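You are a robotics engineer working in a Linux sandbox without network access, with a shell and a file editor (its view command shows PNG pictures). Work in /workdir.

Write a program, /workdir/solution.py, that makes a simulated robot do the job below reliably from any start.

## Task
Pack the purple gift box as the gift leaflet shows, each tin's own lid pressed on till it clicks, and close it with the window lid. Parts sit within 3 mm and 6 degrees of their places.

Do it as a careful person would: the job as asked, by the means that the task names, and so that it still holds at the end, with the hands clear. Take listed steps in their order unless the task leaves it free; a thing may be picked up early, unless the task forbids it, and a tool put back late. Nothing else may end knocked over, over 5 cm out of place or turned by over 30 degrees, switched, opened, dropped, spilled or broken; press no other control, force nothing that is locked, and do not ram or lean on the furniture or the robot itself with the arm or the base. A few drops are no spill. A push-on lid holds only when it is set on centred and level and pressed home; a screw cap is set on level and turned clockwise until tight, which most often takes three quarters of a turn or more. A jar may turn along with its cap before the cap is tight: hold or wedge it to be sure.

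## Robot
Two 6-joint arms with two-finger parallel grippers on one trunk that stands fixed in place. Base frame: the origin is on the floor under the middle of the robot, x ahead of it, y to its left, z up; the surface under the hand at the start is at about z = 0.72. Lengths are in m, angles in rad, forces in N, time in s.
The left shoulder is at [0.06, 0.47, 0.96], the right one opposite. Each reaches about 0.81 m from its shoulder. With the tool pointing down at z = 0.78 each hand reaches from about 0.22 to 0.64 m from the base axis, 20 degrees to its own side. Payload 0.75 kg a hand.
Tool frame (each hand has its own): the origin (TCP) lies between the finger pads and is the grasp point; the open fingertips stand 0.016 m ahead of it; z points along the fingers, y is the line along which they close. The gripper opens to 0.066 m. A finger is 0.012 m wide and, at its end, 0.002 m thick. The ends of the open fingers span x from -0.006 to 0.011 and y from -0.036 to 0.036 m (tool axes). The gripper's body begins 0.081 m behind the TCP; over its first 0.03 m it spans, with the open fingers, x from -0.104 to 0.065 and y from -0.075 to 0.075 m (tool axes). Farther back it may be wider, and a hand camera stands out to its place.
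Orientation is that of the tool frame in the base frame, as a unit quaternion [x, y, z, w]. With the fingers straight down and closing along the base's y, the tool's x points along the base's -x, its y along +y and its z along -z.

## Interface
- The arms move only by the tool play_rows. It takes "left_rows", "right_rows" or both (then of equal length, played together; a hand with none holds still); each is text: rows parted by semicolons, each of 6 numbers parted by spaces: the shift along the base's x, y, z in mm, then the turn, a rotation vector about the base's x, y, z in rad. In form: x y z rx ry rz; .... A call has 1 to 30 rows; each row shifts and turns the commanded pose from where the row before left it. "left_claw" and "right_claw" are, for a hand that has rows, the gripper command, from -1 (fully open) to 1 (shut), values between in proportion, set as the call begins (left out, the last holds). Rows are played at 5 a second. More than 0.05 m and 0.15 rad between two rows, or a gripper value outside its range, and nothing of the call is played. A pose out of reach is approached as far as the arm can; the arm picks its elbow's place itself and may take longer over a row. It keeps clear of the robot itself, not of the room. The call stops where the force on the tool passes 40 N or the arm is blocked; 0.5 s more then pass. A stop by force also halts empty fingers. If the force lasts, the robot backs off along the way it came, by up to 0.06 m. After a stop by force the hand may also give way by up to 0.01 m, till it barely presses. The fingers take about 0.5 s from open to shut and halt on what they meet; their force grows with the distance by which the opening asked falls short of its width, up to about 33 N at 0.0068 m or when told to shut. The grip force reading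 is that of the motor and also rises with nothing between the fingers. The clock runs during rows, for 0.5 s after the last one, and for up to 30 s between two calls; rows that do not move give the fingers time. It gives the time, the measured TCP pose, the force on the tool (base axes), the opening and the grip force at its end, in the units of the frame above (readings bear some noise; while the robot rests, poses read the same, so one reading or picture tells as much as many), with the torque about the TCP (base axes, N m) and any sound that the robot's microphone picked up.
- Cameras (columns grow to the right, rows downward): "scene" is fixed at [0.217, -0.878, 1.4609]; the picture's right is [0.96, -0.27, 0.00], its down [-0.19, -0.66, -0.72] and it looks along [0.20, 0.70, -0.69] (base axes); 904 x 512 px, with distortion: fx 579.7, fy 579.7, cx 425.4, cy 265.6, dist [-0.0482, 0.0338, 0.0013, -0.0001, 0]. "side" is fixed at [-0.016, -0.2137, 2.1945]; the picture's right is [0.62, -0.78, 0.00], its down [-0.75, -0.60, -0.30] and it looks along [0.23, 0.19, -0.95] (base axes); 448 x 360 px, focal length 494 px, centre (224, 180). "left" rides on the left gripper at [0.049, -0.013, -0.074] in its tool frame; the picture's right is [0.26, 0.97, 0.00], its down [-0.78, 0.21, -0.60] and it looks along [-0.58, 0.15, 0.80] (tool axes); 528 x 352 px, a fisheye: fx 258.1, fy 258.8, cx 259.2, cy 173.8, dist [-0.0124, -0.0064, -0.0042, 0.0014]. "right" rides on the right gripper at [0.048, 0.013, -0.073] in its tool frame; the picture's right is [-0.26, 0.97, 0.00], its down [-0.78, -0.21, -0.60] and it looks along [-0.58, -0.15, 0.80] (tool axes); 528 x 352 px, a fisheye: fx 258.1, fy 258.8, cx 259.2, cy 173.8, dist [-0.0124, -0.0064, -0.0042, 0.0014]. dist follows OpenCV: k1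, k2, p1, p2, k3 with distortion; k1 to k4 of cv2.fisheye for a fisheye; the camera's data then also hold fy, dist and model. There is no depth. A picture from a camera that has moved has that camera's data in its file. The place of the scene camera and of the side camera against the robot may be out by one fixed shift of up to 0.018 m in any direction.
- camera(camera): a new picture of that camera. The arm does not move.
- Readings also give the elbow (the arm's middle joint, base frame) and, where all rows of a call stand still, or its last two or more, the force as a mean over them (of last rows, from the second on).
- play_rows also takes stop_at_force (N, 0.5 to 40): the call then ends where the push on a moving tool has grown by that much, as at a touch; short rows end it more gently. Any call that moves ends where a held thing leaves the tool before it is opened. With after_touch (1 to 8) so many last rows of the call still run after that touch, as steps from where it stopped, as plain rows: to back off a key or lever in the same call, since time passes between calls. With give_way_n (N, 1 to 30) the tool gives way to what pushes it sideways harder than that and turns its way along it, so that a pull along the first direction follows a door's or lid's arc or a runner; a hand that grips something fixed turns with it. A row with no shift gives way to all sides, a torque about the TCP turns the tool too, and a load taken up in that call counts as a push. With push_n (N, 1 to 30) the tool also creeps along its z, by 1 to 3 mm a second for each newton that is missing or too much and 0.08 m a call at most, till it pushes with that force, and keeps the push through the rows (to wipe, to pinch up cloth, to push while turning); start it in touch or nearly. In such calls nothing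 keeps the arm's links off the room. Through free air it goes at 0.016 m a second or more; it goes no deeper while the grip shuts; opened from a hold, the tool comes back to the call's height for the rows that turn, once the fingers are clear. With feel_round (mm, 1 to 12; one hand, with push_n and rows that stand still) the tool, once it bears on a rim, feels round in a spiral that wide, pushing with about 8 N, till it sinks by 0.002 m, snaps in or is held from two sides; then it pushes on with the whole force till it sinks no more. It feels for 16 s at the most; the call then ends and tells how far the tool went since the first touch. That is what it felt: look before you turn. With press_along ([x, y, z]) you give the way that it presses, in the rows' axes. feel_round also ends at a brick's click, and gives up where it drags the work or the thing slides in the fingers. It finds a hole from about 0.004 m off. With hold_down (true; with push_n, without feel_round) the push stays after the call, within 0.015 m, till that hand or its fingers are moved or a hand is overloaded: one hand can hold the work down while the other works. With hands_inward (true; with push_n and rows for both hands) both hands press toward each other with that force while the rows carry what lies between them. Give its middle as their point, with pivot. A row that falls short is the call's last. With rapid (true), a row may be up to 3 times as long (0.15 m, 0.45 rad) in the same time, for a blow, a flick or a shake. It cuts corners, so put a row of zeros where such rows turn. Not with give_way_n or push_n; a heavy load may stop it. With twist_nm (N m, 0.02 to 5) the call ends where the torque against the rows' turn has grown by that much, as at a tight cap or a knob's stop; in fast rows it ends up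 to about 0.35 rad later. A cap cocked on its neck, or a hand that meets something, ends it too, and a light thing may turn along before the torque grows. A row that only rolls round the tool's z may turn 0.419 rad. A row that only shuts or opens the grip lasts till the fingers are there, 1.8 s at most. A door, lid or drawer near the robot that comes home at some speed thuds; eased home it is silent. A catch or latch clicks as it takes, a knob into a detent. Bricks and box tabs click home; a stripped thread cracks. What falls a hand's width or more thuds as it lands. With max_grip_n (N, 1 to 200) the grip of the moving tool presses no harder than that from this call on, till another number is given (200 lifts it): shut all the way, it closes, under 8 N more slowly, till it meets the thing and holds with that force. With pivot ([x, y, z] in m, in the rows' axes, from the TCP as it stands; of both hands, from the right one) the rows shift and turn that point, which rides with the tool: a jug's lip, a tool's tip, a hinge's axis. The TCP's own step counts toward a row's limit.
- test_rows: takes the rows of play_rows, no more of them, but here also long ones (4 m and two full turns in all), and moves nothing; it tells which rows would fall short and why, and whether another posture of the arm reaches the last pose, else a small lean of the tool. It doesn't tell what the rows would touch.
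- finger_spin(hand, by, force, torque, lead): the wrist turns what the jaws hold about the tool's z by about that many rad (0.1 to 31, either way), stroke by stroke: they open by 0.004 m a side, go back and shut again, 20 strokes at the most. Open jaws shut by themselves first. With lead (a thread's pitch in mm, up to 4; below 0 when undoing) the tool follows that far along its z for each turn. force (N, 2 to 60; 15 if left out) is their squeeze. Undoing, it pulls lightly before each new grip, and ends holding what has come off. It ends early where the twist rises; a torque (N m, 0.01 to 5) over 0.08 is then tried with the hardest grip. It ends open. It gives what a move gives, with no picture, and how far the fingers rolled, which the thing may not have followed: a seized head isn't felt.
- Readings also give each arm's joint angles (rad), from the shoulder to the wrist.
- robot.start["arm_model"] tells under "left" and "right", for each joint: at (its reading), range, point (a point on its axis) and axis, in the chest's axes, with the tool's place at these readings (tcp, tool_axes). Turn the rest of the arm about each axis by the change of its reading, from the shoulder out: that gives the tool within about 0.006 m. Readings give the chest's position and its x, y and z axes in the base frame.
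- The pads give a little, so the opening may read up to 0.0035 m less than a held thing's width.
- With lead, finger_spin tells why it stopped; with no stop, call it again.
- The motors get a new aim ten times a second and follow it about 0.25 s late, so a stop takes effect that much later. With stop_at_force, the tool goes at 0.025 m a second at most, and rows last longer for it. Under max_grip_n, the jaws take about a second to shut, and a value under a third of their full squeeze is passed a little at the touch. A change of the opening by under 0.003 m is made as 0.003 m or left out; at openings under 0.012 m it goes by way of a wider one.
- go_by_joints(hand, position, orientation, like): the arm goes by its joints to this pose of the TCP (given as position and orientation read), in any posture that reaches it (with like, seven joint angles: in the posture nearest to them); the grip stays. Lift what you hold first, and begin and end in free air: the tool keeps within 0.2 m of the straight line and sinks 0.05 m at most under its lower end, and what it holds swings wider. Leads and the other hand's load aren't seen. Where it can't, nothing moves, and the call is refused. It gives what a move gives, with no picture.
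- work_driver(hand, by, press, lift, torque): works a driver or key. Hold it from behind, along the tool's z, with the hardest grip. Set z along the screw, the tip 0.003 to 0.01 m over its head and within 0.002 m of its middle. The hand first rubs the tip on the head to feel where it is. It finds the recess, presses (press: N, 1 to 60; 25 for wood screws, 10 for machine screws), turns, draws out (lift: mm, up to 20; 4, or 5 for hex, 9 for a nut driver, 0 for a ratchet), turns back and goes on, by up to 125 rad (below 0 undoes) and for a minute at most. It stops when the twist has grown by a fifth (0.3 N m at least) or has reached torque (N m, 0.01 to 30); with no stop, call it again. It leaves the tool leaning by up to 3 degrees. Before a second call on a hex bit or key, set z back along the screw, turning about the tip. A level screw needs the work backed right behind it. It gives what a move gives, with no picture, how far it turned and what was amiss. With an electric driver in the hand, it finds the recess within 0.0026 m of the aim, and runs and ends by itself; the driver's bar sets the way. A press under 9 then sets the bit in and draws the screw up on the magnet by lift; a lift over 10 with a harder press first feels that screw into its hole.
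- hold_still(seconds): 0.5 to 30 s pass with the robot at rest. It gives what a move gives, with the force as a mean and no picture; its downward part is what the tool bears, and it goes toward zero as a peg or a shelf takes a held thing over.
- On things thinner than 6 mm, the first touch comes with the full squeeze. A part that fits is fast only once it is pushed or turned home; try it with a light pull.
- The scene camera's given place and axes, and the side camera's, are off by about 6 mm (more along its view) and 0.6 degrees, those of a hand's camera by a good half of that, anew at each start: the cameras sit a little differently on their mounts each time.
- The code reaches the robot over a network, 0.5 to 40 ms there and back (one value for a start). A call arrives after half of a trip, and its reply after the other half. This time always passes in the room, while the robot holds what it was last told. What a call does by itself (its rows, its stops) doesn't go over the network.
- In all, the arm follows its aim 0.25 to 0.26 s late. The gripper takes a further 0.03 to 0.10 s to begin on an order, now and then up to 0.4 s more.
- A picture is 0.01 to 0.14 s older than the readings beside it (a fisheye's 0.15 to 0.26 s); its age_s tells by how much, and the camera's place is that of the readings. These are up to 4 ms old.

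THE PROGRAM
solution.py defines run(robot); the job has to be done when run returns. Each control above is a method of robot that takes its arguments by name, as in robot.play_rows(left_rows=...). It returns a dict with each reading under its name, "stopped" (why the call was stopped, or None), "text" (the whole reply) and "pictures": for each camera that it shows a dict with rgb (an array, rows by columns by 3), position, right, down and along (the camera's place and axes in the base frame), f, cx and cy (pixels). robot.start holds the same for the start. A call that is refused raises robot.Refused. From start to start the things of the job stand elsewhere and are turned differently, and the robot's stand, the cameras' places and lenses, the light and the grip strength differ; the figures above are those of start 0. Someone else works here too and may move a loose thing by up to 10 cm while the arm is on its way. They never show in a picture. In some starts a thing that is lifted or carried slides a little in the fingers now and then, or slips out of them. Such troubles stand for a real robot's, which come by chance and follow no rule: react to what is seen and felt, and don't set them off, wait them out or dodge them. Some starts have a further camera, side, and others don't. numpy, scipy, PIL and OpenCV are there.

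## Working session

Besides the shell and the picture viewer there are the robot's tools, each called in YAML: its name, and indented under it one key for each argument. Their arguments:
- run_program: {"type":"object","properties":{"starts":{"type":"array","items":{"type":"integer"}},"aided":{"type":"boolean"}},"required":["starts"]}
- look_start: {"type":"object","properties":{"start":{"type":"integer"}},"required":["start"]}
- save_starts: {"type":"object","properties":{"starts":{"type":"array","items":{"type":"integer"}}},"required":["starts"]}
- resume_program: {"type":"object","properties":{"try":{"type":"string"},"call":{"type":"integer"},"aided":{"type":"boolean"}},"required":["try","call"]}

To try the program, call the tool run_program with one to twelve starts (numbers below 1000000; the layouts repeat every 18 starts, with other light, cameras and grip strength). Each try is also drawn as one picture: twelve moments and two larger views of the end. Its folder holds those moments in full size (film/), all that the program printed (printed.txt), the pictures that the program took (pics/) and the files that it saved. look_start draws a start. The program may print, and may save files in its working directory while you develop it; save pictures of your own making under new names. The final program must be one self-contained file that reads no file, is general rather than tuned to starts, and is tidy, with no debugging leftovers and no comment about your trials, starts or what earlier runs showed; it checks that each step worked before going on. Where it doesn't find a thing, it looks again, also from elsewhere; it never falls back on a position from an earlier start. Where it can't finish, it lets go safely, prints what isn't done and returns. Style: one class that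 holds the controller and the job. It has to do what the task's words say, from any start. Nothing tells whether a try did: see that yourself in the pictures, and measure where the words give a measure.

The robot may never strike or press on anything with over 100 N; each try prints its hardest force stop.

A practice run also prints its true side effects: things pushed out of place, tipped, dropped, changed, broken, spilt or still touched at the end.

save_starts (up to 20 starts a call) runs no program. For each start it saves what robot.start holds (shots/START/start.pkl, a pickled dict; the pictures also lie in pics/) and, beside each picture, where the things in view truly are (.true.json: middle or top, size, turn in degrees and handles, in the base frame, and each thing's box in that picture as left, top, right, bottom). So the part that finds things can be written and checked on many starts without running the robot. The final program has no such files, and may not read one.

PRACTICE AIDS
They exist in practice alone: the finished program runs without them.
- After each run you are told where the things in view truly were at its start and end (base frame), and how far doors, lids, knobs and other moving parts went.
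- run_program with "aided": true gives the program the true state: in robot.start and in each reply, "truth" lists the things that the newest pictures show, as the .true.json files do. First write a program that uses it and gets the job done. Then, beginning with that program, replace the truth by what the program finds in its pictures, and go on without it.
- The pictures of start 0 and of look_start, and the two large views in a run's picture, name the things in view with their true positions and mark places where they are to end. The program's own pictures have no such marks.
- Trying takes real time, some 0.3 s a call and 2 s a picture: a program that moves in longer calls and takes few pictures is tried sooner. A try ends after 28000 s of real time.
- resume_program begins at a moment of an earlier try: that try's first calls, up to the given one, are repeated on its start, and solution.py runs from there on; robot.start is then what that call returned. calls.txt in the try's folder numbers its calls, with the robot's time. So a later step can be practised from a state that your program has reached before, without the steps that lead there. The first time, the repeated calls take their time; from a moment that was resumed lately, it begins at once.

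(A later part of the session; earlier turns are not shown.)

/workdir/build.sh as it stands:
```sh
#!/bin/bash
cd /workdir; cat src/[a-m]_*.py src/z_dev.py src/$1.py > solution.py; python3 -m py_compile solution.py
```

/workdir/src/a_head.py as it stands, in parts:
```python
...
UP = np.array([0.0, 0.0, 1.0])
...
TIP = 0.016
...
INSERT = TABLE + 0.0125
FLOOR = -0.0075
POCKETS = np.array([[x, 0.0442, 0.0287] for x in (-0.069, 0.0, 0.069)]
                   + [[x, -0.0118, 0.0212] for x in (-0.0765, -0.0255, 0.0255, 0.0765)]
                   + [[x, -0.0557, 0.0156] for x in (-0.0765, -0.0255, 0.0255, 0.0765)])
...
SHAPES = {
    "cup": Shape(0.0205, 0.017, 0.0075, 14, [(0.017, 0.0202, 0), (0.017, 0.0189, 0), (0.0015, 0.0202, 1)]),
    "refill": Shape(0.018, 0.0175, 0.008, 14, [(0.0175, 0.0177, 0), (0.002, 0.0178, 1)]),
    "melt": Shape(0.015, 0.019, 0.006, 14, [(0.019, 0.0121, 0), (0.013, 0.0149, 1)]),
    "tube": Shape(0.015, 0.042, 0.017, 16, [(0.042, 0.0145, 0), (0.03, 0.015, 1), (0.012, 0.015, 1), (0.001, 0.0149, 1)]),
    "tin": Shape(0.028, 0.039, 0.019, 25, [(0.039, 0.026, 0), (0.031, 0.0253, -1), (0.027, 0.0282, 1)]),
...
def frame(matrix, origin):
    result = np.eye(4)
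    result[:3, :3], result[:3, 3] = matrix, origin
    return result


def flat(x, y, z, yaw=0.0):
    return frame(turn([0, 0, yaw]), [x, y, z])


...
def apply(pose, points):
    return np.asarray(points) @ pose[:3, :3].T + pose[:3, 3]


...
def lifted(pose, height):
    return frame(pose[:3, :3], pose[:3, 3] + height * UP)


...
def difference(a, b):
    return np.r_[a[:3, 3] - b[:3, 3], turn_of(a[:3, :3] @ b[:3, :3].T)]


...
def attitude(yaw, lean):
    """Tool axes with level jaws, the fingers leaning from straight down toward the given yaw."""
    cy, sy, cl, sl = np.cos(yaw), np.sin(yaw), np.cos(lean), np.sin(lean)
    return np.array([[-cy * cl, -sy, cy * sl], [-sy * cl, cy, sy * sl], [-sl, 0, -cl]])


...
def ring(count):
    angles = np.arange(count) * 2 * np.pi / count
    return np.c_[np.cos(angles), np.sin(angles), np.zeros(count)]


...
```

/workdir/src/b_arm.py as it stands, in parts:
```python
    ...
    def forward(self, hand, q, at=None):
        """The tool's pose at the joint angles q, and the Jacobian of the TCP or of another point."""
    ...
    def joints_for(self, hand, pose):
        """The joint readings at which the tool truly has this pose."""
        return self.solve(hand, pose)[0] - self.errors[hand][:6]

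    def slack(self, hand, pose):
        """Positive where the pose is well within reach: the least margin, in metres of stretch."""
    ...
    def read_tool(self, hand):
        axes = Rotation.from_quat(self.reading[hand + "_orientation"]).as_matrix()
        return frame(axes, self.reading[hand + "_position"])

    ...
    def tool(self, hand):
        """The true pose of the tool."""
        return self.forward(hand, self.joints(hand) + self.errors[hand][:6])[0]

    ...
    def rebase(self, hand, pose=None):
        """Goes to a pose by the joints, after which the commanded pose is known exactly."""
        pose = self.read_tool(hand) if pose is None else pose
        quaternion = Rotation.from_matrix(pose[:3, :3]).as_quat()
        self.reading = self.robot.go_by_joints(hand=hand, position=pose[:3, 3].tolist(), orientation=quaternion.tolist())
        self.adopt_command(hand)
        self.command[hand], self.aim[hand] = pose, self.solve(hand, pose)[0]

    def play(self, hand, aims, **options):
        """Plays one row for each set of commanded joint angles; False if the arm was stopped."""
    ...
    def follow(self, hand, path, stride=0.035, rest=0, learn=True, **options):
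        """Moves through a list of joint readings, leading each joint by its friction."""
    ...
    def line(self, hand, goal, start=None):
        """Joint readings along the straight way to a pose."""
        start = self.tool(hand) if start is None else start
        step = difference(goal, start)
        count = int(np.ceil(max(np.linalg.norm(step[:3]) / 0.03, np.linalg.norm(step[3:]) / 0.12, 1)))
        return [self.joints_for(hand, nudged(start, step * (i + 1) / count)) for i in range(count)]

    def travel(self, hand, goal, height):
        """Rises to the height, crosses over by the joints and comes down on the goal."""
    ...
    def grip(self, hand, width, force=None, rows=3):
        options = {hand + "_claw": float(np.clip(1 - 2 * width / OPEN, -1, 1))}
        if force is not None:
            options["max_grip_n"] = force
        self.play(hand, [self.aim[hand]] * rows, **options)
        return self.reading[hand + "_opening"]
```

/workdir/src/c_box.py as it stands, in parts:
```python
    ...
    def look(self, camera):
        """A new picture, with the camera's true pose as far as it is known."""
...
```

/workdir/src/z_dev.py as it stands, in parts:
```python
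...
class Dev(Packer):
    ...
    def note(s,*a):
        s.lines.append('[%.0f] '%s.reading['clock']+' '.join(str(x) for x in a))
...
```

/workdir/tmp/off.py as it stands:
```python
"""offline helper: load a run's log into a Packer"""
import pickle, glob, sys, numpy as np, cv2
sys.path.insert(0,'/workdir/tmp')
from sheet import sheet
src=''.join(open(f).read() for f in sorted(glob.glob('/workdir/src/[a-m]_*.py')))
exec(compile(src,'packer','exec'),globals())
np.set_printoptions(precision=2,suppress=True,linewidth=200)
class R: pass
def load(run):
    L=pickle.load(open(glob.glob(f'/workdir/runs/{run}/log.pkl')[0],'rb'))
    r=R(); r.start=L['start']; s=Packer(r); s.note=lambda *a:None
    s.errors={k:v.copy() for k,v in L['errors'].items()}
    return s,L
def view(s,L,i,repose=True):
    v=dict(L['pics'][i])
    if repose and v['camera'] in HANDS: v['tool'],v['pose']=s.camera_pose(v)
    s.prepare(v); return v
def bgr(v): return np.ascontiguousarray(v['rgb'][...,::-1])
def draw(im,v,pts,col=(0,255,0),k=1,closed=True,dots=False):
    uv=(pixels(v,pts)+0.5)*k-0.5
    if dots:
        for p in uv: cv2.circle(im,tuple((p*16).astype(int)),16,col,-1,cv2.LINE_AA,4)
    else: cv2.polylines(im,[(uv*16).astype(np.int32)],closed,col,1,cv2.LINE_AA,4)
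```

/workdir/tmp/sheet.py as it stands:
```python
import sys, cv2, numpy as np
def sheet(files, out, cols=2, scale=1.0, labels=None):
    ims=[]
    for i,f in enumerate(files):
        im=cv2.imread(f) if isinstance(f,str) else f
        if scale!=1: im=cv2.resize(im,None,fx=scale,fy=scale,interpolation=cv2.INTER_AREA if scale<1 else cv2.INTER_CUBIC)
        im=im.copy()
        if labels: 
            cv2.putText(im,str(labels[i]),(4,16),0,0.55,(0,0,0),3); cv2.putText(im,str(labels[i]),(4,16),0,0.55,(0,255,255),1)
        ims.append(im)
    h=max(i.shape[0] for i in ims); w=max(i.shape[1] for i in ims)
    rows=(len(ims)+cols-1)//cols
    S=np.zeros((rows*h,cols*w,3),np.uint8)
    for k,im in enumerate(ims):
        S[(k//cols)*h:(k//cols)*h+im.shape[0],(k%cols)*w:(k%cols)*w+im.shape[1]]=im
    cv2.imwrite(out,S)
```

```bash
cd /workdir; grep -v -E "calib|\] pic" runs/013_start0/log.txt | cut -c1-170
```

```text
[82] drag cost 0.0 [ 0.1 -0.1  0. ]
[88]   box 167 167 [-0.7 -0.  -0.6  0.4 -1.  -1.9]
[93] pinch 0.0025 [-2.4, -3.8, 6.0]
[96] dragged [-1.7  0.4  0.2  4.7 -4.   6.7] [7.8, 7.6, -4.7] 0.0025
[99]   box 210 213 [  4.1  -1.2   0.2  -0.4  -0.2 -19.6]
[99] ===== blue match tube cost 0.00 lean 0.00
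[104] seen [-0.6 -2.4  1. ] foot 7.0 tilt 0.9 sc 0.67 0.85
[107] at grasp [-0.2  0.  -0.4  6.   2.2 -2.7] [1.0, 0.7, 4.4]
[109] grip 0.0285 15.3 held [ 0.4 -0.5 33. ]
[109] held0 [-1.1  0.2  1.5  1.8 -4.7  0. ] 0.57 0.80
[113] cost 0.01 held [-0.3 -0.2 -0.4  2.9 -9.   0.1] 0.62 0.78
[113]   box 99 118 [ 0.2  0.  -0.5 -0.3  1.   0.1]
[115]   dz 10 err [ 0.7  0.4 10.5] r 0.8 F 3.7
[116]   dz -1 err [-0.2 -0.4 -1.5] r 0.4 F 3.5
[118]    sink 3.0 [ 0.3  0.  -2.7] [-4.8, -6.3, 4.2] 0.0285
[118]    sink 6.0 [ 0.4  0.1 -5.2] [-4.7, -6.2, 7.8] 0.0285
[119]    sink 9.0 [ 0.6  0.2 -5.3] [-6.9, -8.6, 11.1] 0.0285
[119] slip [ -0.8   0.2  -0.3   4.1 -25.3   0.1] 0.60 0.76 at [0.8 0.6 1. ]
[123]   box 144 172 [-0.8 -0.1 -0.  -0.1  0.3 -2.2]
[123] RESULT blue match tube [  0.1  -0.2   2.2  20.7 -29.7   0. ] 0.68 0.84 [([0.725, 0.767], 0)]
[123] ===== gold gift candle cost 0.09 lean 0.15
[128] seen [-2.7 -7.1  0.3] foot 6.3 tilt 0.8 sc 0.68 0.86
[129] seen [ 0.2 -0.7  1.3] foot 7.7 tilt 1.2 sc 0.68 0.75
[132] at grasp [ 0.7 -0.1 -0.5  2.  -2.7  1.7] [0.6, -1.1, 5.0]
[134] grip 0.0546 23.2 held [ 4.3 -0.8 35.2]
[134] held0 [-0.3  0.1  0.1  3.8  1.  -0.6] 0.70 0.75
[140] cost 0.01 held [-0.  -0.   0.3  2.5 -0.3 -0.4] 0.70 0.76
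[140]   box 107 141 [ 0.5 -0.4 -0.6 -0.5 -0.6  0. ]
[142]   dz 10 err [-0.8 -2.2  7.1] r 2.3 F 2.8
[144]   dz -1 err [1.7 0.6 0.3] r 1.8 F 2.5
[145]    sink 3.0 [-0.4  0.2 -1.9] [-3.5, -5.2, 4.6] 0.0546
[146]    sink 6.0 [-0.1  0.6 -2. ] [-4.9, -7.1, 7.4] 0.0546
[146] slip [ 0.   0.3  0.1 -1.3  1.9  0.2] 0.74 0.82 at [1.5 1.4 5.7]
[149]   box 78 132 [ 0.8  0.8  0.7  0.5 -1.3  0.5]
[149] RESULT gold gift candle [ -0.3  -0.5   1.1 -10.4   2.6  -0. ] 0.73 0.86 [([0.725, 0.764], 0)]
[149] ===== black gift candle cost 0.12 lean -0.15
[157] seen [-5.9 -5.  -0. ] foot -0.0 tilt 2.7 sc 0.77 0.82
[158] seen [-1.3 -1.   0.7] foot 0.7 tilt 2.8 sc 0.78 0.79
[161] at grasp [-1.2  0.4  1.  -1.5 -4.8  0.4] [-6.3, -0.3, 4.8]
[163] grip 0.0549 22.8 held [-1.3  0.1 34.4]
[163] held0 [ -1.4  -0.    1.1  -0.4 -16.8  -0.1] 0.74 0.71
[172] cost 0.04 held [ -1.6   0.3   1.1   1.4 -26.5   0.2] 0.80 0.87
[172]   box 149 185 [-1.  -0.5  0.  -0.9 -1.3 -0.6]
[174]   dz 10 err [0.6 0.3 9.5] r 0.6 F 1.8
[176]   dz -1 err [-0.2  0.5 -0.2] r 0.5 F 2.1
[177]    sink 3.0 [-0.3 -0.2 -4. ] [0.3, 1.1, 3.0] 0.0549
[178]    sink 6.0 [ 0.3  0.7 -5.3] [2.4, 3.8, 3.6] 0.0549
[179]    sink 9.0 [-0.4  1.2 -8.3] [3.0, 3.3, 5.8] 0.0549
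[180]    sink 12.0 [-0.2  0.7 -9.2] [2.6, 3.3, 6.3] 0.0549
[180] slip [  0.9  -0.1  -2.3   4.  -48.    1.1] 0.75 0.80 at [-0.1  0.8  0.5]
[183]   box 183 232 [-0.9 -0.7  0.3  0.2 -0.4 -4.9]
[183] RESULT black gift candle [ -1.   -1.2   0.4 -38.5   6.4   0. ] 0.82 0.78 [([0.725, 0.764], 0)]
[183] ===== silver gift candle cost 0.00 lean 0.00
[192] seen [ 1.1 -8.8 -1.9] foot 4.1 tilt 4.1 sc 0.51 0.67
[193] seen [0.3 1.5 2.1] foot 6.1 tilt 1.7 sc 0.56 0.71
[196] at grasp [ 1.4 -0.6 -0.4  4.  -6.   7.4] [3.1, 0.2, 3.7]
[198] grip 0.0549 23.0 held [-1.7 -1.2 34.6]
[198] held0 [ 0.5 -0.2 -1.5  8.5 -9.2  0.1] 0.53 0.80
[204] cost 0.00 held [ 0.1  0.   0.1  7.1 -2.2  0.1] 0.55 0.79
[204]   box 191 209 [-0.2  0.2 -0.3  1.8 -0.7 -1.6]
[206]   dz 10 err [-0.5  0.3 10.3] r 0.5 F 3.9
[207]   dz -1 err [ 0.8  0.  -0.8] r 0.8 F 2.2
[208]    sink 3.0 [ 0.2  0.1 -2.6] [-7.4, -6.3, 3.0] 0.0549
[209]    sink 6.0 [ 0.3  0.3 -5.1] [-6.3, -5.4, 2.8] 0.0549
[210]    sink 9.0 [ 0.6  0.6 -5.1] [-8.3, -8.5, 7.6] 0.0549
[210] slip [ 0.  -0.1 -0.1  0.5  1.9 -0. ] 0.52 0.82 at [1.6 0.6 1.7]
[214]   box 202 234 [-0.  -0.4  0.1  1.4 -1.7 -0.3]
[214] RESULT silver gift candle [ 1.4  0.8  0.8 -2.8 -6.7  0. ] 0.58 0.77 [([0.725, 0.764], 0)]
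[214] ===== gold lid cost 0.14 lean 0.15
[219] seen [-5.9  6.9 -1.3] foot 4.7 tilt 7.8 sc 0.48 0.38
[220] seen [-0.4  0.5  2.1] foot 6.8 tilt 3.5 sc 0.55 0.69
[222] at grasp [-1.5 -0.7 -0.3 -1.3  4.8 -4. ] [-3.2, -2.1, 4.6]
[225] grip 0.057 18.7 held [ 2.4 -1.9 20.4]
[225] held0 [ 0.1  1.3  0.3  2.1 22.1 -0.3] 0.50 0.51
[231] cost 0.27 held [ -1.1  -0.5   0.5 -11.4  10.9   2.1] 0.69 0.65
[231]   box 69 110 [ 0.5  0.3  0.4 -0.8 -0.4 -3.7]
[232]   dz 10 err [ 0.5 -0.1  9.5] r 0.5 F 3.4
[234]   dz -1 err [ 0.2 -0.1 -0.8] r 0.2 F 3.2
[235]    sink 3.0 [-0.5  0.3 -3.8] [-0.4, -2.1, 3.4] 0.057
[236]    sink 6.0 [-0.4  0.4 -6.6] [0.4, 0.2, 3.2] 0.057
[237]    sink 9.0 [-0.   0.7 -7.6] [-1.5, -1.9, 5.7] 0.057
[238]    sink 12.0 [ 0.4  1.1 -7.9] [1.3, 2.1, 6.6] 0.057
[239]    sink 15.0 [ 1.   1.9 -8.2] [1.4, 0.5, 9.1] 0.057
[240]    sink 18.0 [ 1.3  2.4 -9.1] [-5.0, -8.4, 11.1] 0.057
[241]    sink 21.0 [  1.8   3.  -10.8] [-2.5, -4.7, 12.1] 0.057
[242]    sink 24.0 [  2.2   3.5 -13. ] [-2.9, -4.4, 12.7] 0.057
[242]    sink 27.0 [  2.4   3.6 -15.9] [-3.3, -5.2, 11.8] 0.057
[244]    sink 30.0 [  2.1   3.5 -19.5] [-5.5, -6.3, 11.1] 0.057
[245]    sink 33.0 [  1.8   3.3 -24. ] [-3.0, -6.7, 11.6] 0.0552
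[245] slip [  0.   -2.5  -2.7   1.7 292.8  -0.6] 0.40 0.48 at [  3.9   1.4 -11.1]
[250]   box 62 96 [ 0.  -0.5  0.6 -1.3 -1.2 -0.8]
[250] RESULT gold lid [ 1.3  3.3  0.2 34.3 21.7  0. ] 0.68 0.68 []
[250] ===== black lid cost 0.05 lean 0.00
[255] seen [-5.1 12.  -0.3] foot 5.7 tilt 1.6 sc 0.61 0.75
[256] seen [-1.8 -0.7  2.4] foot 8.2 tilt 2.7 sc 0.54 0.68
[259] at grasp [-0.  -0.4 -0.4  1.9  0.6  0.8] [-0.9, 0.4, 3.8]
[261] grip 0.0567 18.4 held [ 0.3  0.4 20.2]
[261] held0 [   0.1    0.6    0.8    1.7 -228.4    0.1] 0.64 0.89
[268] cost 0.16 held [-0.3  0.2  0.2  2.1 13.9  0.4] 0.65 0.79
[268]   box 173 207 [-0.2  0.8 -0.2 -0.9  0.4  8.1]
[270]   dz 10 err [ 0.1 -0.9 10.7] r 0.9 F 3.4
[271]   dz -1 err [-1.1  0.8 -1.4] r 1.3 F 3.3
[272]    sink 3.0 [ 0.4  0.2 -0.8] [-8.4, -13.4, 6.2] 0.0567
[273]    sink 6.0 [ 0.7  1.  -1.4] [-9.2, -13.0, 7.4] 0.0567
[274]    sink 9.0 [ 1.4  1.7 -2. ] [-2.6, -2.2, 8.3] 0.0567
[275]    sink 12.0 [ 1.8  1.9 -2.4] [-7.4, -10.3, 11.8] 0.0567
[276]    sink 15.0 [ 2.1  2.5 -3. ] [-8.0, -10.1, 12.3] 0.0567
[277]    sink 18.0 [ 2.3  2.3 -5.6] [-9.1, -12.8, 13.1] 0.057
[278]    sink 21.0 [ 2.4  2.5 -7.6] [-8.7, -9.8, 14.5] 0.0564
[279]    sink 23.9 [ 2.9  2.8 -8.5] [-12.2, -14.2, 16.9] 0.0564
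[280]    sink 26.4 [  3.6   3.6 -10.1] [-3.5, -4.3, 16.2] 0.0564
[281]    sink 29.1 [  3.7   3.3 -14.9] [-5.8, -8.4, 13.5] 0.0561
[283]    sink 32.1 [  3.7   3.7 -18. ] [-4.8, -5.5, 14.3] 0.0549
[283] slip [ 4.1 -0.2  1.   0.  85.8  0.2] 0.41 0.43 at [ 4.9  1.  -8.6]
[287]   box 185 232 [ 2.7  2.4  0.6 -1.1 -0.1  8.7]
[287] RESULT black lid [ -0.7  -0.3  -0.2 -31.3   1.9  -0. ] 0.73 0.65 []
[287] ===== silver lid cost 0.05 lean 0.00
[293] seen [-7.3  8.5 -0.6] foot 5.4 tilt 2.0 sc 0.80 0.91
[294] seen [-0.4  0.3 -0.5] foot 4.9 tilt 0.5 sc 0.78 0.88
[297] at grasp [ 0.5 -0.6 -0.4 -2.6 -0.6 -2.5] [1.1, 1.2, 3.8]
[299] grip 0.057 18.9 held [-0.3  0.4 20.4]
[299] held0 [ -0.8   0.5   0.1 -10.5  -5.   -0.2] 0.69 0.75
[303] cost 0.10 held [ 2.5  0.  -3.2  3.4 31.1 -0.1] 0.68 0.63
[303]   box 206 225 [-0.3 -0.1 -0.7  0.5 -1.3 -6.1]
[306]   dz 10 err [0.4 0.1 8.1] r 0.4 F 3.4
[307]   dz -1 err [-0.6 -0.6 -1.1] r 0.8 F 2.8
[308]    sink 3.0 [ 0.8  0.7 -2.2] [0.5, 0.4, 4.5] 0.057
[309]    sink 6.0 [ 0.9  0.7 -5.2] [-7.6, -6.6, 3.7] 0.057
[310]    sink 9.0 [ 1.   0.6 -5.2] [-6.1, -4.9, 7.1] 0.057
[311]    sink 12.0 [ 1.4  1.  -5.4] [-7.3, -5.5, 10.6] 0.057
[312]    sink 15.0 [ 2.   1.2 -6.9] [-5.0, -4.2, 11.6] 0.057
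[313]    sink 18.0 [ 2.4  1.5 -9.7] [-4.6, -3.4, 11.7] 0.057
[314]    sink 21.0 [  2.5   1.7 -12.6] [-7.0, -5.8, 12.5] 0.057
[315]    sink 24.0 [  2.7   1.9 -15.9] [-4.7, -5.2, 11.2] 0.057
[316]    sink 27.0 [  2.8   1.8 -18.3] [-4.2, -3.6, 12.2] 0.0552
[317]    sink 30.0 [  2.9   2.1 -19.1] [-6.9, -6.0, 15.7] 0.0552
[318]    sink 32.7 [  3.4   2.6 -20.9] [-6.9, -7.3, 17.1] 0.0552
[318] slip [ 4.   0.9 -0.1 -1.2 35.2  0.4] 0.37 0.22 at [ -0.5   0.2 -11. ]
[323]   box 191 212 [ 1.4  0.3  0.2 -0.3 -1.6  6. ]
[323] RESULT silver lid [ 1.2  0.4  1.6 -2.9 -0.1  0. ] 0.76 0.94 []
[323] drag cost 0.0 [0.1 0.  0. ]
[327]   box 165 175 [-0.3  0.4 -0.5 -0.   0.7  0.9]
[332] pinch 0.0025 [-0.1, -1.9, 4.1]
[335] dragged [-1.4  3.7  0.   6.7 -0.4 11.4] [8.9, 6.7, -4.8] 0.0025
[338]   box 188 198 [  4.3  -1.8   0.4   0.1   1.  -25.6]
[345] cover 63 90 [  1.3   0.2   0.2 -24.4  22.4  -4.4]
[345] cover cost 0.15 0
[348] cover 50 63 [-0.2 -0.2 -1.5  8.4  3.7 -2.1]
[353] knot 0.0192 [-1.9, 0.0, 3.7]
[353] held 34 37 [-0.8 -0.4 -0.5 -6.6 -2.2 -1.1] sd [2.4 0.2 0.3 2.7 7.8 3.4]
[356] F [-1.8, 1.1, -7.0]
[356] held 34 37 [-0.   0.  -0.5  0.7 -5.6  2.2] sd [2.4 0.2 0.3 2.7 7.9 3.4]
[359] held 33 37 [-0.6  0.1  0.2 -0.3 -1.4 -0.4] sd [0.2 2.7 0.3 8.7 2.8 3.6]
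[359]   box 135 206 [ 1.  -0.8  0.3  0.2 -1.  -2.4]
[361] held 33 36 [ 0.3 -0.3  0.2  0.3 -1.  -0.6] sd [0.2 2.6 0.3 8.5 2.8 3.6]
[361]   box 102 199 [-0.1  0.6 -0.  -0.9  0.2  2.7]
[363]   dz 0.02 [ 0.  -0.4 19.7 -7.4  2.7 -6.2] [2.7, -3.6, 3.8]
[364]   dz 0.011 [-1.4  0.6  9.6  5.9  4.5  2.8] [-2.9, 4.3, 2.5]
[365]    sink 3.0 [ 0.1 -0.3 -2.6] [-0.2, -0.5, 2.8] 0.0192
[366]    sink 6.0 [ 0.3 -0.4 -5.5] [0.1, 0.5, 2.8] 0.0192
[367]    sink 9.0 [ 0.5 -0.5 -8.5] [0.1, -0.2, 2.4] 0.0192
[368]    sink 12.0 [ 0.7 -0.7 -9.8] [2.7, -3.7, 5.5] 0.0192
[368] held 33 36 [ -0.    0.4   0.1  -9.5 -16.    6.9] sd [0.2 2.6 0.3 8.5 2.8 3.5]
[368] down [ -0.3  -0.3  -0.2 -13.4  -7.1   0.9]
[372] closed 58 71 [ -0.5  -0.3  -2.1  -0.9 -16.4  -0.3]
```

View /workdir/runs/013_start0/film.png

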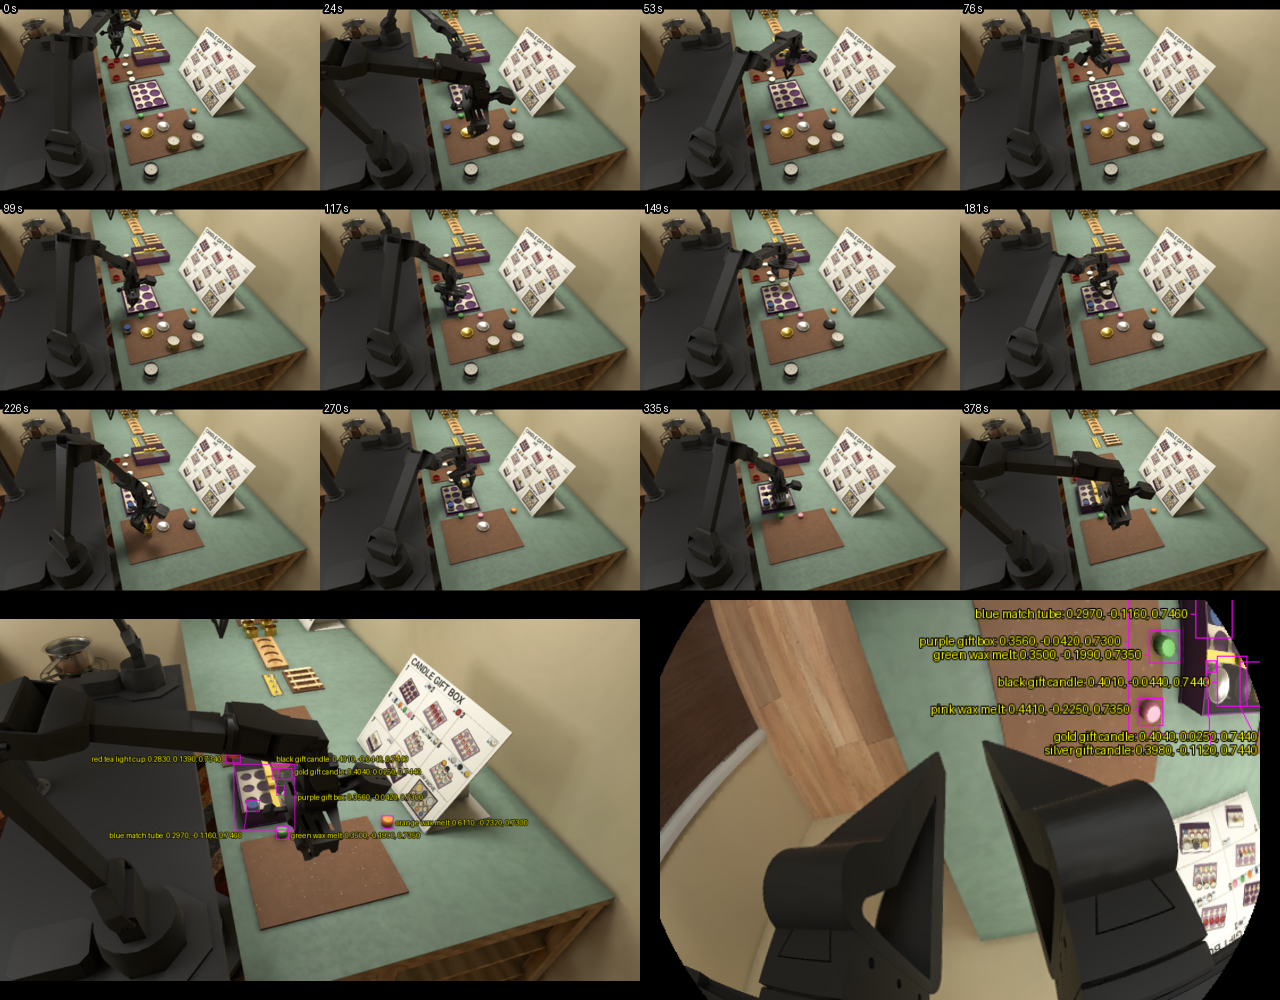

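```bash
cd /workdir
awk '$0 ~ /32[0-5]\./' runs/013_start0/calls.txt | cut -c1-150; head -3 runs/013_start0/calls.txt | cut -c1-200; python3 - <<'E'
import pickle,numpy as np
L=pickle.load(open('/workdir/runs/013_start0/log.pkl','rb'))
print({k:v.round(5).tolist() for k,v in L['errors'].items()})
print(set(k for m in L['moves'] for k in m[5]))
i=[i for i,p in enumerate(L['pics']) if p['tag']=='drag'][5]; print(L['pics'][i]['box'],L['pics'][i]['clock'])
print(L['moves'][-3][5]['text'])
E
```

```text
228 320.6 s play_rows
229 322.6 s play_rows
230 322.6 s camera
231 323.9 s play_rows
1 1.4 s go_by_joints
2 3.4 s go_by_joints
3 8.6 s play_rows
{'left': [0.00411, 0.0019, -0.00745, -0.03225, -0.03344, -0.031, -0.00164, -0.00109, -0.00407, -0.00195, -0.00227, -0.00208], 'right': [-0.03336, -0.00572, 0.00037, 0.041, 0.02663, 0.01341, -0.00364, -0.00159, -0.00877, -0.00258, 0.00016, 0.00133]}
{'right_position', 'left_orientation', 'clock', 'left_force', 'chest axes', 'left_mean force', 'left_position', 'right_mean force', "right joints allow a turn about the tool's z of", 'right_opening', 'left_elbow', 'left_joint angles', 'left_ft_torque', 'right_ft_torque', 'left_opening', 'right_elbow', 'stopped', 'chest position', 'left_grasp_force', 'right_orientation', 'text', 'right_joint angles', "left joints allow a turn about the tool's z of", 'right_force', 'right_grasp_force'}
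[[-0.03318735  0.99944915  0.          0.38060961]
 [-0.99944915 -0.03318735 -0.         -0.0640538 ]
 [-0.          0.          1.          0.7325    ]
 [ 0.          0.          0.          1.        ]] 326.8
clock: 369.8
left_position: [0.3596, -0.0334, 0.7919]
left_orientation: [0.741, 0.67, -0.028, 0.026]
left_force: [3.2, -4.9, 3.6]
left_mean force: [3.15, -5.08, 3.42]
left_ft_torque: [0.22, 0.13, -0.04]
left_opening: 0.04
left_grasp_force: 0.0
left_joint angles: [1.018, 0.998, 0.0, 0.846, 0.047, 1.234, -0.668]
left_elbow: [0.209, 0.2281, 1.072]
right_position: [0.3368, -0.4695, 0.9804]
right_orientation: [-0.026, 0.999, -0.018, 0.012]
right_force: [9.6, 0.7, 0.4]
right_mean force: [9.05, 1.05, -0.09]
right_ft_torque: [-0.04, -0.31, 0.01]
right_opening: 0.0164
right_grasp_force: 0.0
right_joint angles: [0.028, -0.246, 0.0, 2.107, -0.038, 1.26, -0.016]
right_elbow: [0.0449, -0.4699, 1.2651]
left joints allow a turn about the tool's z of: [2.269, -3.665]
chest position: [0.0, 0.0, 0.96]
chest axes: [[1.0, 0.0, 0.0], [0.0, 1.0, 0.0], [0.0, 0.0, 1.0]]
```

```bash
cd /workdir; ls runs | tail -3; cat > src/x7.py <<'E'
def job(s):
    s.errors={'left': np.array([0.00411, 0.0019, -0.00745, -0.03225, -0.03344, -0.031, -0.00164, -0.00109, -0.00407, -0.00195, -0.00227, -0.00208]), 'right': np.array([-0.03336, -0.00572, 0.00037, 0.041, 0.02663, 0.01341, -0.00364, -0.00159, -0.00877, -0.00258, 0.00016, 0.00133])}
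    s.box=flat(0.3806,-0.06405,INSERT,-np.pi/2-0.0332); h='right'; sh=SHAPES['lid']
    s.rebase(h,lifted(s.read_tool(h),0.02)); s.grip(h,0,200,5)
    for i in (0,1,2):
        top=s.box@flat(*POCKETS[i,:2],FLOOR+0.04); tw=top[:2,3]-s.links[h]['shoulder'][:2]
        for lean in (0,.15,.3,.4):
            a=attitude(np.arctan2(tw[1],tw[0]),lean); G=frame(a,top[:3,3]-TIP*a[:,2]+0.006*np.sin(lean)*UP)
            if s.slack(h,G)>0.02: break
        s.tag='press %d'%i; s.travel(h,lifted(G,0.025),0.82); s.look(h)
        s.follow(h,s.line(h,lifted(G,0.008)),stride=0.005,rest=1); s.note('lean',lean,difference(s.tool(h),G)*1000)
        start=s.tool(h); aim,q0=s.aim[h],s.joints_for(h,start); drop=0
        while drop<0.05:
            drop+=np.clip((36-s.reading[h+'_force'][2])/5000,0.001,0.003)
            if not s.play(h,[aim+s.joints_for(h,lifted(start,-drop))-q0]*1): break
            s.note('   sink %.1f'%(drop*1000),difference(s.tool(h),G)[:3]*1000,s.reading[h+'_force'],[k for k in s.reading if not k.startswith(('left','right','chest','clock','text','stopped','truth'))])
            if s.reading[h+'_force'][2]>33: break
        s.look(h)
        s.follow(h,s.line(h,lifted(s.tool(h),0.04)),stride=0.01,rest=1); s.look(h)
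E
./build.sh x7
```

```text
012_start0
012_start5
013_start0
```

resume_program:
  try: "013_start0"
  call: 230
  aided: true

```text
start 0: the program ran to its end; ended at 387 s after 77 calls; force stops 1, the hardest at 40 N; side effects: none; picture: runs/014_start0/film.png
truly, at the start (base frame, m): purple gift box middle [0.42, -0.05, 0.73], turned -90.0 degrees; gold gift candle middle [0.443, -0.395, 0.745], turned -90.0 degrees; black gift candle middle [0.319, -0.49, 0.739], turned -24.0 degrees; silver gift candle middle [0.548, -0.405, 0.745], turned 174.0 degrees; red tea light cup middle [0.244, 0.38, 0.734], turned 129.0 degrees; tea light refill middle [0.386, 0.367, 0.74], turned -26.0 degrees; red tea light cup middle [0.272, 0.281, 0.734], turned 0.0 degrees; tea light refill middle [0.359, 0.261, 0.74], turned 125.0 degrees; red tea light cup middle [0.316, 0.335, 0.734], turned -179.0 degrees; tea light refill middle [0.369, 0.161, 0.74], turned 92.0 degrees; red tea light cup middle [0.283, 0.139, 0.734], turned -111.0 degrees; tea light refill middle [0.369, 0.098, 0.737], turned 106.0 degrees; pink wax melt middle [0.441, -0.225, 0.735], turned 0.0 degrees; green wax melt middle [0.35, -0.199, 0.735], turned -180.0 degrees; orange wax melt middle [0.611, -0.232, 0.73], turned 97.0 degrees; blue match tube middle [0.271, -0.274, 0.747], turned -26.0 degrees
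truly, at the end (base frame, m): purple gift box middle [0.384, -0.053, 0.73], turned -91.0 degrees; gold gift candle middle [0.428, 0.016, 0.744], turned -47.0 degrees; black gift candle middle [0.429, -0.053, 0.744], turned 90.0 degrees; silver gift candle middle [0.428, -0.122, 0.744], turned -154.0 degrees; red tea light cup middle [0.244, 0.38, 0.734], turned 129.0 degrees; tea light refill middle [0.386, 0.367, 0.74], turned -26.0 degrees; red tea light cup middle [0.272, 0.281, 0.734], turned 0.0 degrees; tea light refill middle [0.359, 0.261, 0.74], turned 125.0 degrees; red tea light cup middle [0.316, 0.335, 0.734], turned -179.0 degrees; tea light refill middle [0.369, 0.161, 0.74], turned 92.0 degrees; red tea light cup middle [0.283, 0.139, 0.734], turned -111.0 degrees; tea light refill middle [0.369, 0.098, 0.737], turned 106.0 degrees; pink wax melt middle [0.441, -0.225, 0.735], turned 0.0 degrees; green wax melt middle [0.35, -0.199, 0.735], turned -180.0 degrees; orange wax melt middle [0.611, -0.232, 0.73], turned 97.0 degrees; blue match tube middle [0.327, -0.129, 0.746], turned -17.0 degrees
```

```bash
cd /workdir; cut -c1-190 runs/014_start0/log.txt; cat > tmp/show.py <<'E'
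from off import *
import sys
run=sys.argv[1]; L=pickle.load(open(glob.glob(f'/workdir/runs/{run}*/log.pkl')[0],'rb'))
idx=[int(a) for a in sys.argv[2:]]; ims=[]
for i in idx:
    p=L['pics'][i]; im=bgr(p)
    if p['rgb'].mean()<70: im=np.clip(im*(80/p['rgb'].mean()),0,255).astype(np.uint8)
    for sh,P in p.get('marks',[]):
        for h,r,_ in sh: draw(im,p,apply(P,ring(24)*r+h*UP),dots=True)
    if im.shape[1]>528: im=cv2.resize(im,(528,299),interpolation=cv2.INTER_AREA)
    ims.append(im)
sheet(ims,'/workdir/tmp/a.png',min(3,len(ims)),labels=['%d %s'%(i,L['pics'][i]['tag']) for i in idx])
E
cd tmp; python3 show.py 014 0 1 2 3 4 5
```

```text
[328] pic 0 right press 0
[329] lean 0.15 [ 0.4  2.2  9.7  2.3 -0.5 10.6]
[330]    sink 3.0 [0.7 3.2 7.1] [-6.4, -10.1, 2.6] ['pictures']
[330]    sink 6.0 [1.7 4.4 6.4] [1.4, -0.7, 4.1] ['pictures']
[331]    sink 9.0 [1.8 4.7 5.1] [-4.1, -6.7, 4.8] ['pictures']
[332]    sink 12.0 [1.9 4.9 4.7] [-8.3, -12.9, 8.4] ['pictures']
[333]    sink 15.0 [2.9 5.9 4.7] [-4.1, -5.5, 9.4] ['pictures']
[333]    sink 18.0 [3.3 6.4 4.6] [-5.9, -9.2, 11.9] ['pictures']
[334]    sink 21.0 [3.9 7.2 4.4] [-4.4, -7.8, 14.1] ['pictures']
[335]    sink 24.0 [4.7 8.2 4.6] [-2.9, -4.5, 16.1] ['pictures']
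[336]    sink 27.0 [4.8 8.5 3.3] [-6.7, -10.7, 19.1] ['heard', 'pictures']
[336]    sink 30.0 [5.2 9.2 3.4] [-10.9, -14.7, 20.1] ['pictures']
[337]    sink 33.0 [ 5.9 10.1  3.6] [-10.7, -14.6, 21.4] ['pictures']
[338]    sink 35.9 [ 6.4 10.8  3.5] [-11.1, -15.5, 23.3] ['pictures']
[339]    sink 38.5 [ 7.3 11.7  3.3] [-8.4, -12.9, 23.2] ['pictures']
[339]    sink 41.0 [ 8.2 12.6  3.4] [-6.7, -8.8, 24.3] ['pictures']
[340]    sink 43.4 [ 8.6 13.1  3.4] [-7.9, -10.4, 25.0] ['pictures']
[341]    sink 45.6 [ 8.7 13.4  3.3] [-13.0, -18.2, 26.5] ['pictures']
[342]    sink 47.5 [ 9.4 14.3  3.2] [-7.8, -11.6, 27.2] ['pictures']
[342]    sink 49.2 [ 9.6 14.5  3.2] [-13.1, -18.6, 29.1] ['pictures']
[343]    sink 50.6 [ 9.8 14.8  3.2] [-12.9, -18.4, 29.6] ['pictures']
[343] pic 1 right press 0
[346] pic 2 right press 0
[348] pic 3 right press 1
[350] lean 0 [-0.8  1.3  8.4 -1.  -0.3  2. ]
[351]    sink 3.0 [-0.4  1.7  6.2] [-9.3, -12.4, 2.2] ['pictures']
[351]    sink 6.0 [0.2 2.3 5.2] [-4.2, -5.3, 3.6] ['pictures']
[352]    sink 9.0 [0.5 2.4 4.4] [-8.8, -11.0, 7.2] ['pictures']
[353]    sink 12.0 [1.3 3.4 4.1] [-1.6, -2.7, 9.0] ['pictures']
[354]    sink 15.0 [1.8 3.8 4. ] [-6.5, -8.2, 12.0] ['pictures']
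[354]    sink 18.0 [2.4 4.5 3.9] [-4.4, -5.4, 13.6] ['pictures']
[355]    sink 21.0 [3.  5.1 3.9] [-5.8, -7.0, 16.4] ['pictures']
[356]    sink 24.0 [3. 5. 3.] [-11.1, -12.1, 18.8] ['heard', 'pictures']
[357]    sink 27.0 [3.5 5.5 3. ] [-11.9, -14.4, 21.2] ['pictures']
[357]    sink 30.0 [4.3 6.3 2.7] [-11.0, -12.9, 23.1] ['pictures']
[358]    sink 32.5 [4.6 6.9 2.8] [-10.4, -13.0, 25.1] ['pictures']
[359]    sink 34.7 [5.4 7.7 3. ] [-11.1, -13.0, 26.9] ['pictures']
[360]    sink 36.5 [5.6 7.9 2.9] [-13.5, -16.2, 28.0] ['pictures']
[360]    sink 38.1 [6.3 8.4 2.9] [-11.2, -12.9, 29.6] ['pictures']
[361]    sink 39.4 [6.7 8.9 2.9] [-12.8, -15.6, 28.9] ['pictures']
[362]    sink 40.8 [7.2 9.6 3. ] [-9.8, -11.6, 28.6] ['pictures']
[362]    sink 42.3 [7.4 9.9 2.9] [-9.4, -10.4, 30.2] ['pictures']
[363]    sink 43.5 [ 7.6 10.1  2.9] [-13.0, -14.4, 31.9] ['pictures']
[364]    sink 44.5 [ 7.8 10.3  2.9] [-15.7, -17.5, 32.3] ['pictures']
[365] !! stopped in row 1 (right hand): the force on the tool passed its limit at 40 N (the readings are from after the stop); the commanded pose is now the measured one ['stops so far: 1, t
[365] pic 4 right press 1
[367] pic 5 right press 1
[369] pic 6 right press 2
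[371] lean 0 [ 0.8  0.5 11.  -2.2 -0.9  4.2]
[372]    sink 3.0 [1.3 1.  8.4] [-5.8, -6.3, 2.8] ['stops so far', 'pictures']
[372]    sink 6.0 [1.1 1.5 5.9] [-5.5, -6.5, 2.4] ['stops so far', 'pictures']
[373]    sink 9.0 [1.8 2.1 4.3] [-3.4, -5.2, 5.7] ['stops so far', 'pictures']
[374]    sink 12.0 [2.2 2.8 4.2] [-2.9, -3.3, 7.0] ['stops so far', 'pictures']
[374]    sink 15.0 [2.5 3.1 3.9] [-4.7, -6.3, 11.2] ['stops so far', 'pictures']
[375]    sink 18.0 [3.2 3.5 3.9] [-5.6, -6.2, 14.7] ['stops so far', 'pictures']
[376]    sink 21.0 [3.7 4.2 3.8] [-6.6, -6.2, 18.1] ['stops so far', 'pictures']
[377]    sink 24.0 [3.9 4.3 2.8] [-8.7, -8.9, 21.5] ['heard', 'stops so far', 'pictures']
[378]    sink 26.9 [4.7 4.9 2.6] [-9.1, -10.0, 22.9] ['stops so far', 'pictures']
[378]    sink 29.5 [5.5 5.6 2.7] [-7.5, -8.0, 24.5] ['stops so far', 'pictures']
[379]    sink 31.8 [6.  6.1 2.7] [-9.9, -11.1, 27.2] ['stops so far', 'pictures']
[380]    sink 33.6 [6.2 6.6 2.6] [-11.0, -12.7, 28.6] ['stops so far', 'pictures']
[380]    sink 35.1 [6.7 7.  2.6] [-10.0, -10.3, 29.8] ['stops so far', 'pictures']
[381]    sink 36.3 [6.8 7.1 2.7] [-13.6, -14.4, 29.3] ['stops so far', 'pictures']
[382]    sink 37.6 [7.3 7.5 2.6] [-15.2, -15.2, 31.8] ['stops so far', 'pictures']
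[383]    sink 38.6 [7.9 7.9 2.7] [-11.1, -12.0, 32.1] ['stops so far', 'pictures']
[383]    sink 39.6 [8.1 8.1 2.7] [-10.5, -11.2, 32.3] ['stops so far', 'pictures']
[384]    sink 40.6 [8.4 8.3 2.7] [-12.1, -12.4, 33.1] ['stops so far', 'pictures']
[384] pic 7 right press 2
[387] pic 8 right press 2
```

View /workdir/tmp/a.png

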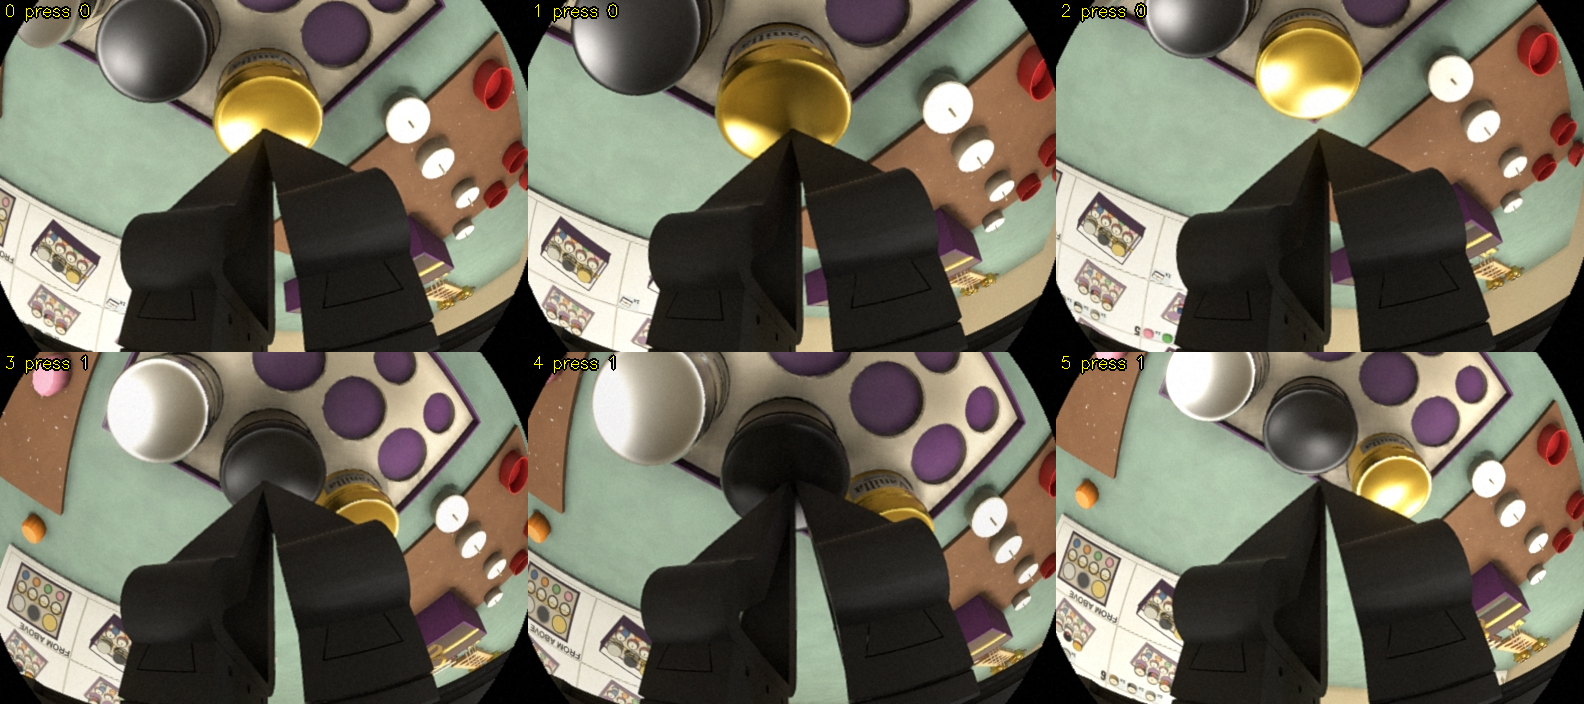

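```bash
cd /workdir; cat > tmp/d2.py <<'E'
from off import *
s,L=load('014_start0')
print([m[5]['heard'] for m in L['moves'] if 'heard' in m[5]])
print([m[5]['text'][:600] for m in L['moves'] if not m[4]])
X=[];Y=[]
for h,q0,aim,q,ok,r,o in L['moves']:
    if ok and r[h+'_force'][2]>6:
        J=s.forward(h,q)[1]; tau=-J.T@np.r_[r[h+'_force'],r[h+'_ft_torque']]; X.append(aim-q); Y.append(tau)
X=np.array(X);Y=np.array(Y)
for j in range(6): print(j,np.polyfit(X[:,j],Y[:,j],1),np.ptp(X[:,j]).round(3),np.corrcoef(X[:,j],Y[:,j])[0,1].round(3))
E
cd tmp; python3 d2.py; cat ../src/x2.py
```

```text
['snap', 'snap', 'snap']
['clock: 365.0\nleft_position: [0.322, 0.4764, 0.9797]\nleft_orientation: [0.021, 0.999, 0.018, -0.019]\nleft_force: [-4.8, -0.5, -2.5]\nleft_ft_torque: [0.04, -0.25, -0.02]\nleft_opening: 0.066\nleft_grasp_force: 0.1\nleft_joint angles: [0.002, -0.255, 0.0, 2.117, -0.037, 1.316, -0.031]\nleft_elbow: [0.042, 0.4699, 1.2651]\nright_position: [0.4269, -0.043, 0.7821]\nright_orientation: [-0.439, 0.897, 0.0, 0.045]\nright_force: [3.2, 5.2, 1.0]\nright_ft_torque: [-0.12, 0.03, -0.03]\nright_opening: 0.0\nright_grasp_force: 0.0\nright_joint angles: [0.874, 0.897, 0.0, 1.084, -0.042, 1.08, -0.019]\nright_elbow: [0.23']
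0 [-4.54  0.28] 0.001 -0.006
1 [134.76   3.77] 0.08 0.832
2 [183.16   1.17] 0.008 0.296
3 [-30.41   0.13] 0.004 -0.374
4 [81.35 -1.45] 0.025 0.6
5 [ 3.76 -0.02] 0.005 0.185
def job(s):
    b=s.things('box')[0]; s.box=flat(*b['centre'][:2],INSERT,np.radians(b['yaw']))
    home=lambda h: frame(attitude(0,0),[0.33,0.47*(1 if h=='left' else -1),0.98])
    s.rebase('left',home('left')); s.rebase('right')
    def low(h,name,x,y,az,d,z,lean):
        G=frame(attitude(az,lean),[x-d*np.cos(az),y-d*np.sin(az),z])
        s.tag=name
        if s.slack(h,G)<0: s.note('skip',name); return
        s.travel(h,G,0.85); s.play(h,[s.aim[h]]); s.look(h)
    for h in ('right','left'):
        s.tag='calib'; s.calibrate(h); s.note('errors',s.errors[h]*1000,[round(float(np.linalg.norm(s.sighting_miss(x)[0])),1) for x in s.sightings])
        if h=='right':
            low(h,'pink',0.441,-0.225,0.8,0.035,0.765,0.55)
            low(h,'pink',0.441,-0.225,0.0,0.035,0.765,0.55)
            low(h,'green',0.35,-0.199,1.2,0.035,0.775,0.55)
            low(h,'tube',0.271,-0.274,1.0,0.045,0.775,0.5)
            low(h,'goldlid',0.35,-0.31,0.6,0.05,0.765,0.55)
            low(h,'goldlid',0.35,-0.31,0.6,0.0,0.785,0.0)
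            low(h,'silverlid',0.433,-0.30,0.9,0.05,0.79,0.55)
            low(h,'silverlid',0.433,-0.30,0.6,0.0,0.785,0.0)
            low(h,'blacklid',0.555,-0.32,0.3,0.05,0.775,0.55)
            low(h,'blacklid',0.555,-0.32,0.3,0.0,0.785,0.0)
            low(h,'gold',0.443,-0.395,0.0,0.06,0.78,0.5)
            low(h,'silver',0.548,-0.405,0.6,0.06,0.795,0.5)
            low(h,'box',0.34,0.0,1.0,0.05,0.77,0.55)
            low(h,'box',0.34,-0.11,0.7,0.05,0.785,0.55)
        else:
            low(h,'cup',0.285,0.135,-1.0,0.045,0.765,0.55)
            low(h,'refill',0.37,0.257,-0.6,0.045,0.775,0.55)
            low(h,'refill',0.378,0.153,-0.8,0.045,0.77,0.55)
            low(h,'wlid',0.44,0.31,-0.3,0.06,0.79,0.55)
            low(h,'wlid',0.55,0.31,-1.0,0.06,0.83,0.55)
            low(h,'wlid',0.55,0.31,0.7,0.06,0.83,0.55)
            low(h,'wlid',0.55,0.31,0,0.0,0.84,0.0)
            low(h,'wlid',0.55,0.31,0,0.0,0.92,0.0)
        s.travel(h,home(h),0.9)
```

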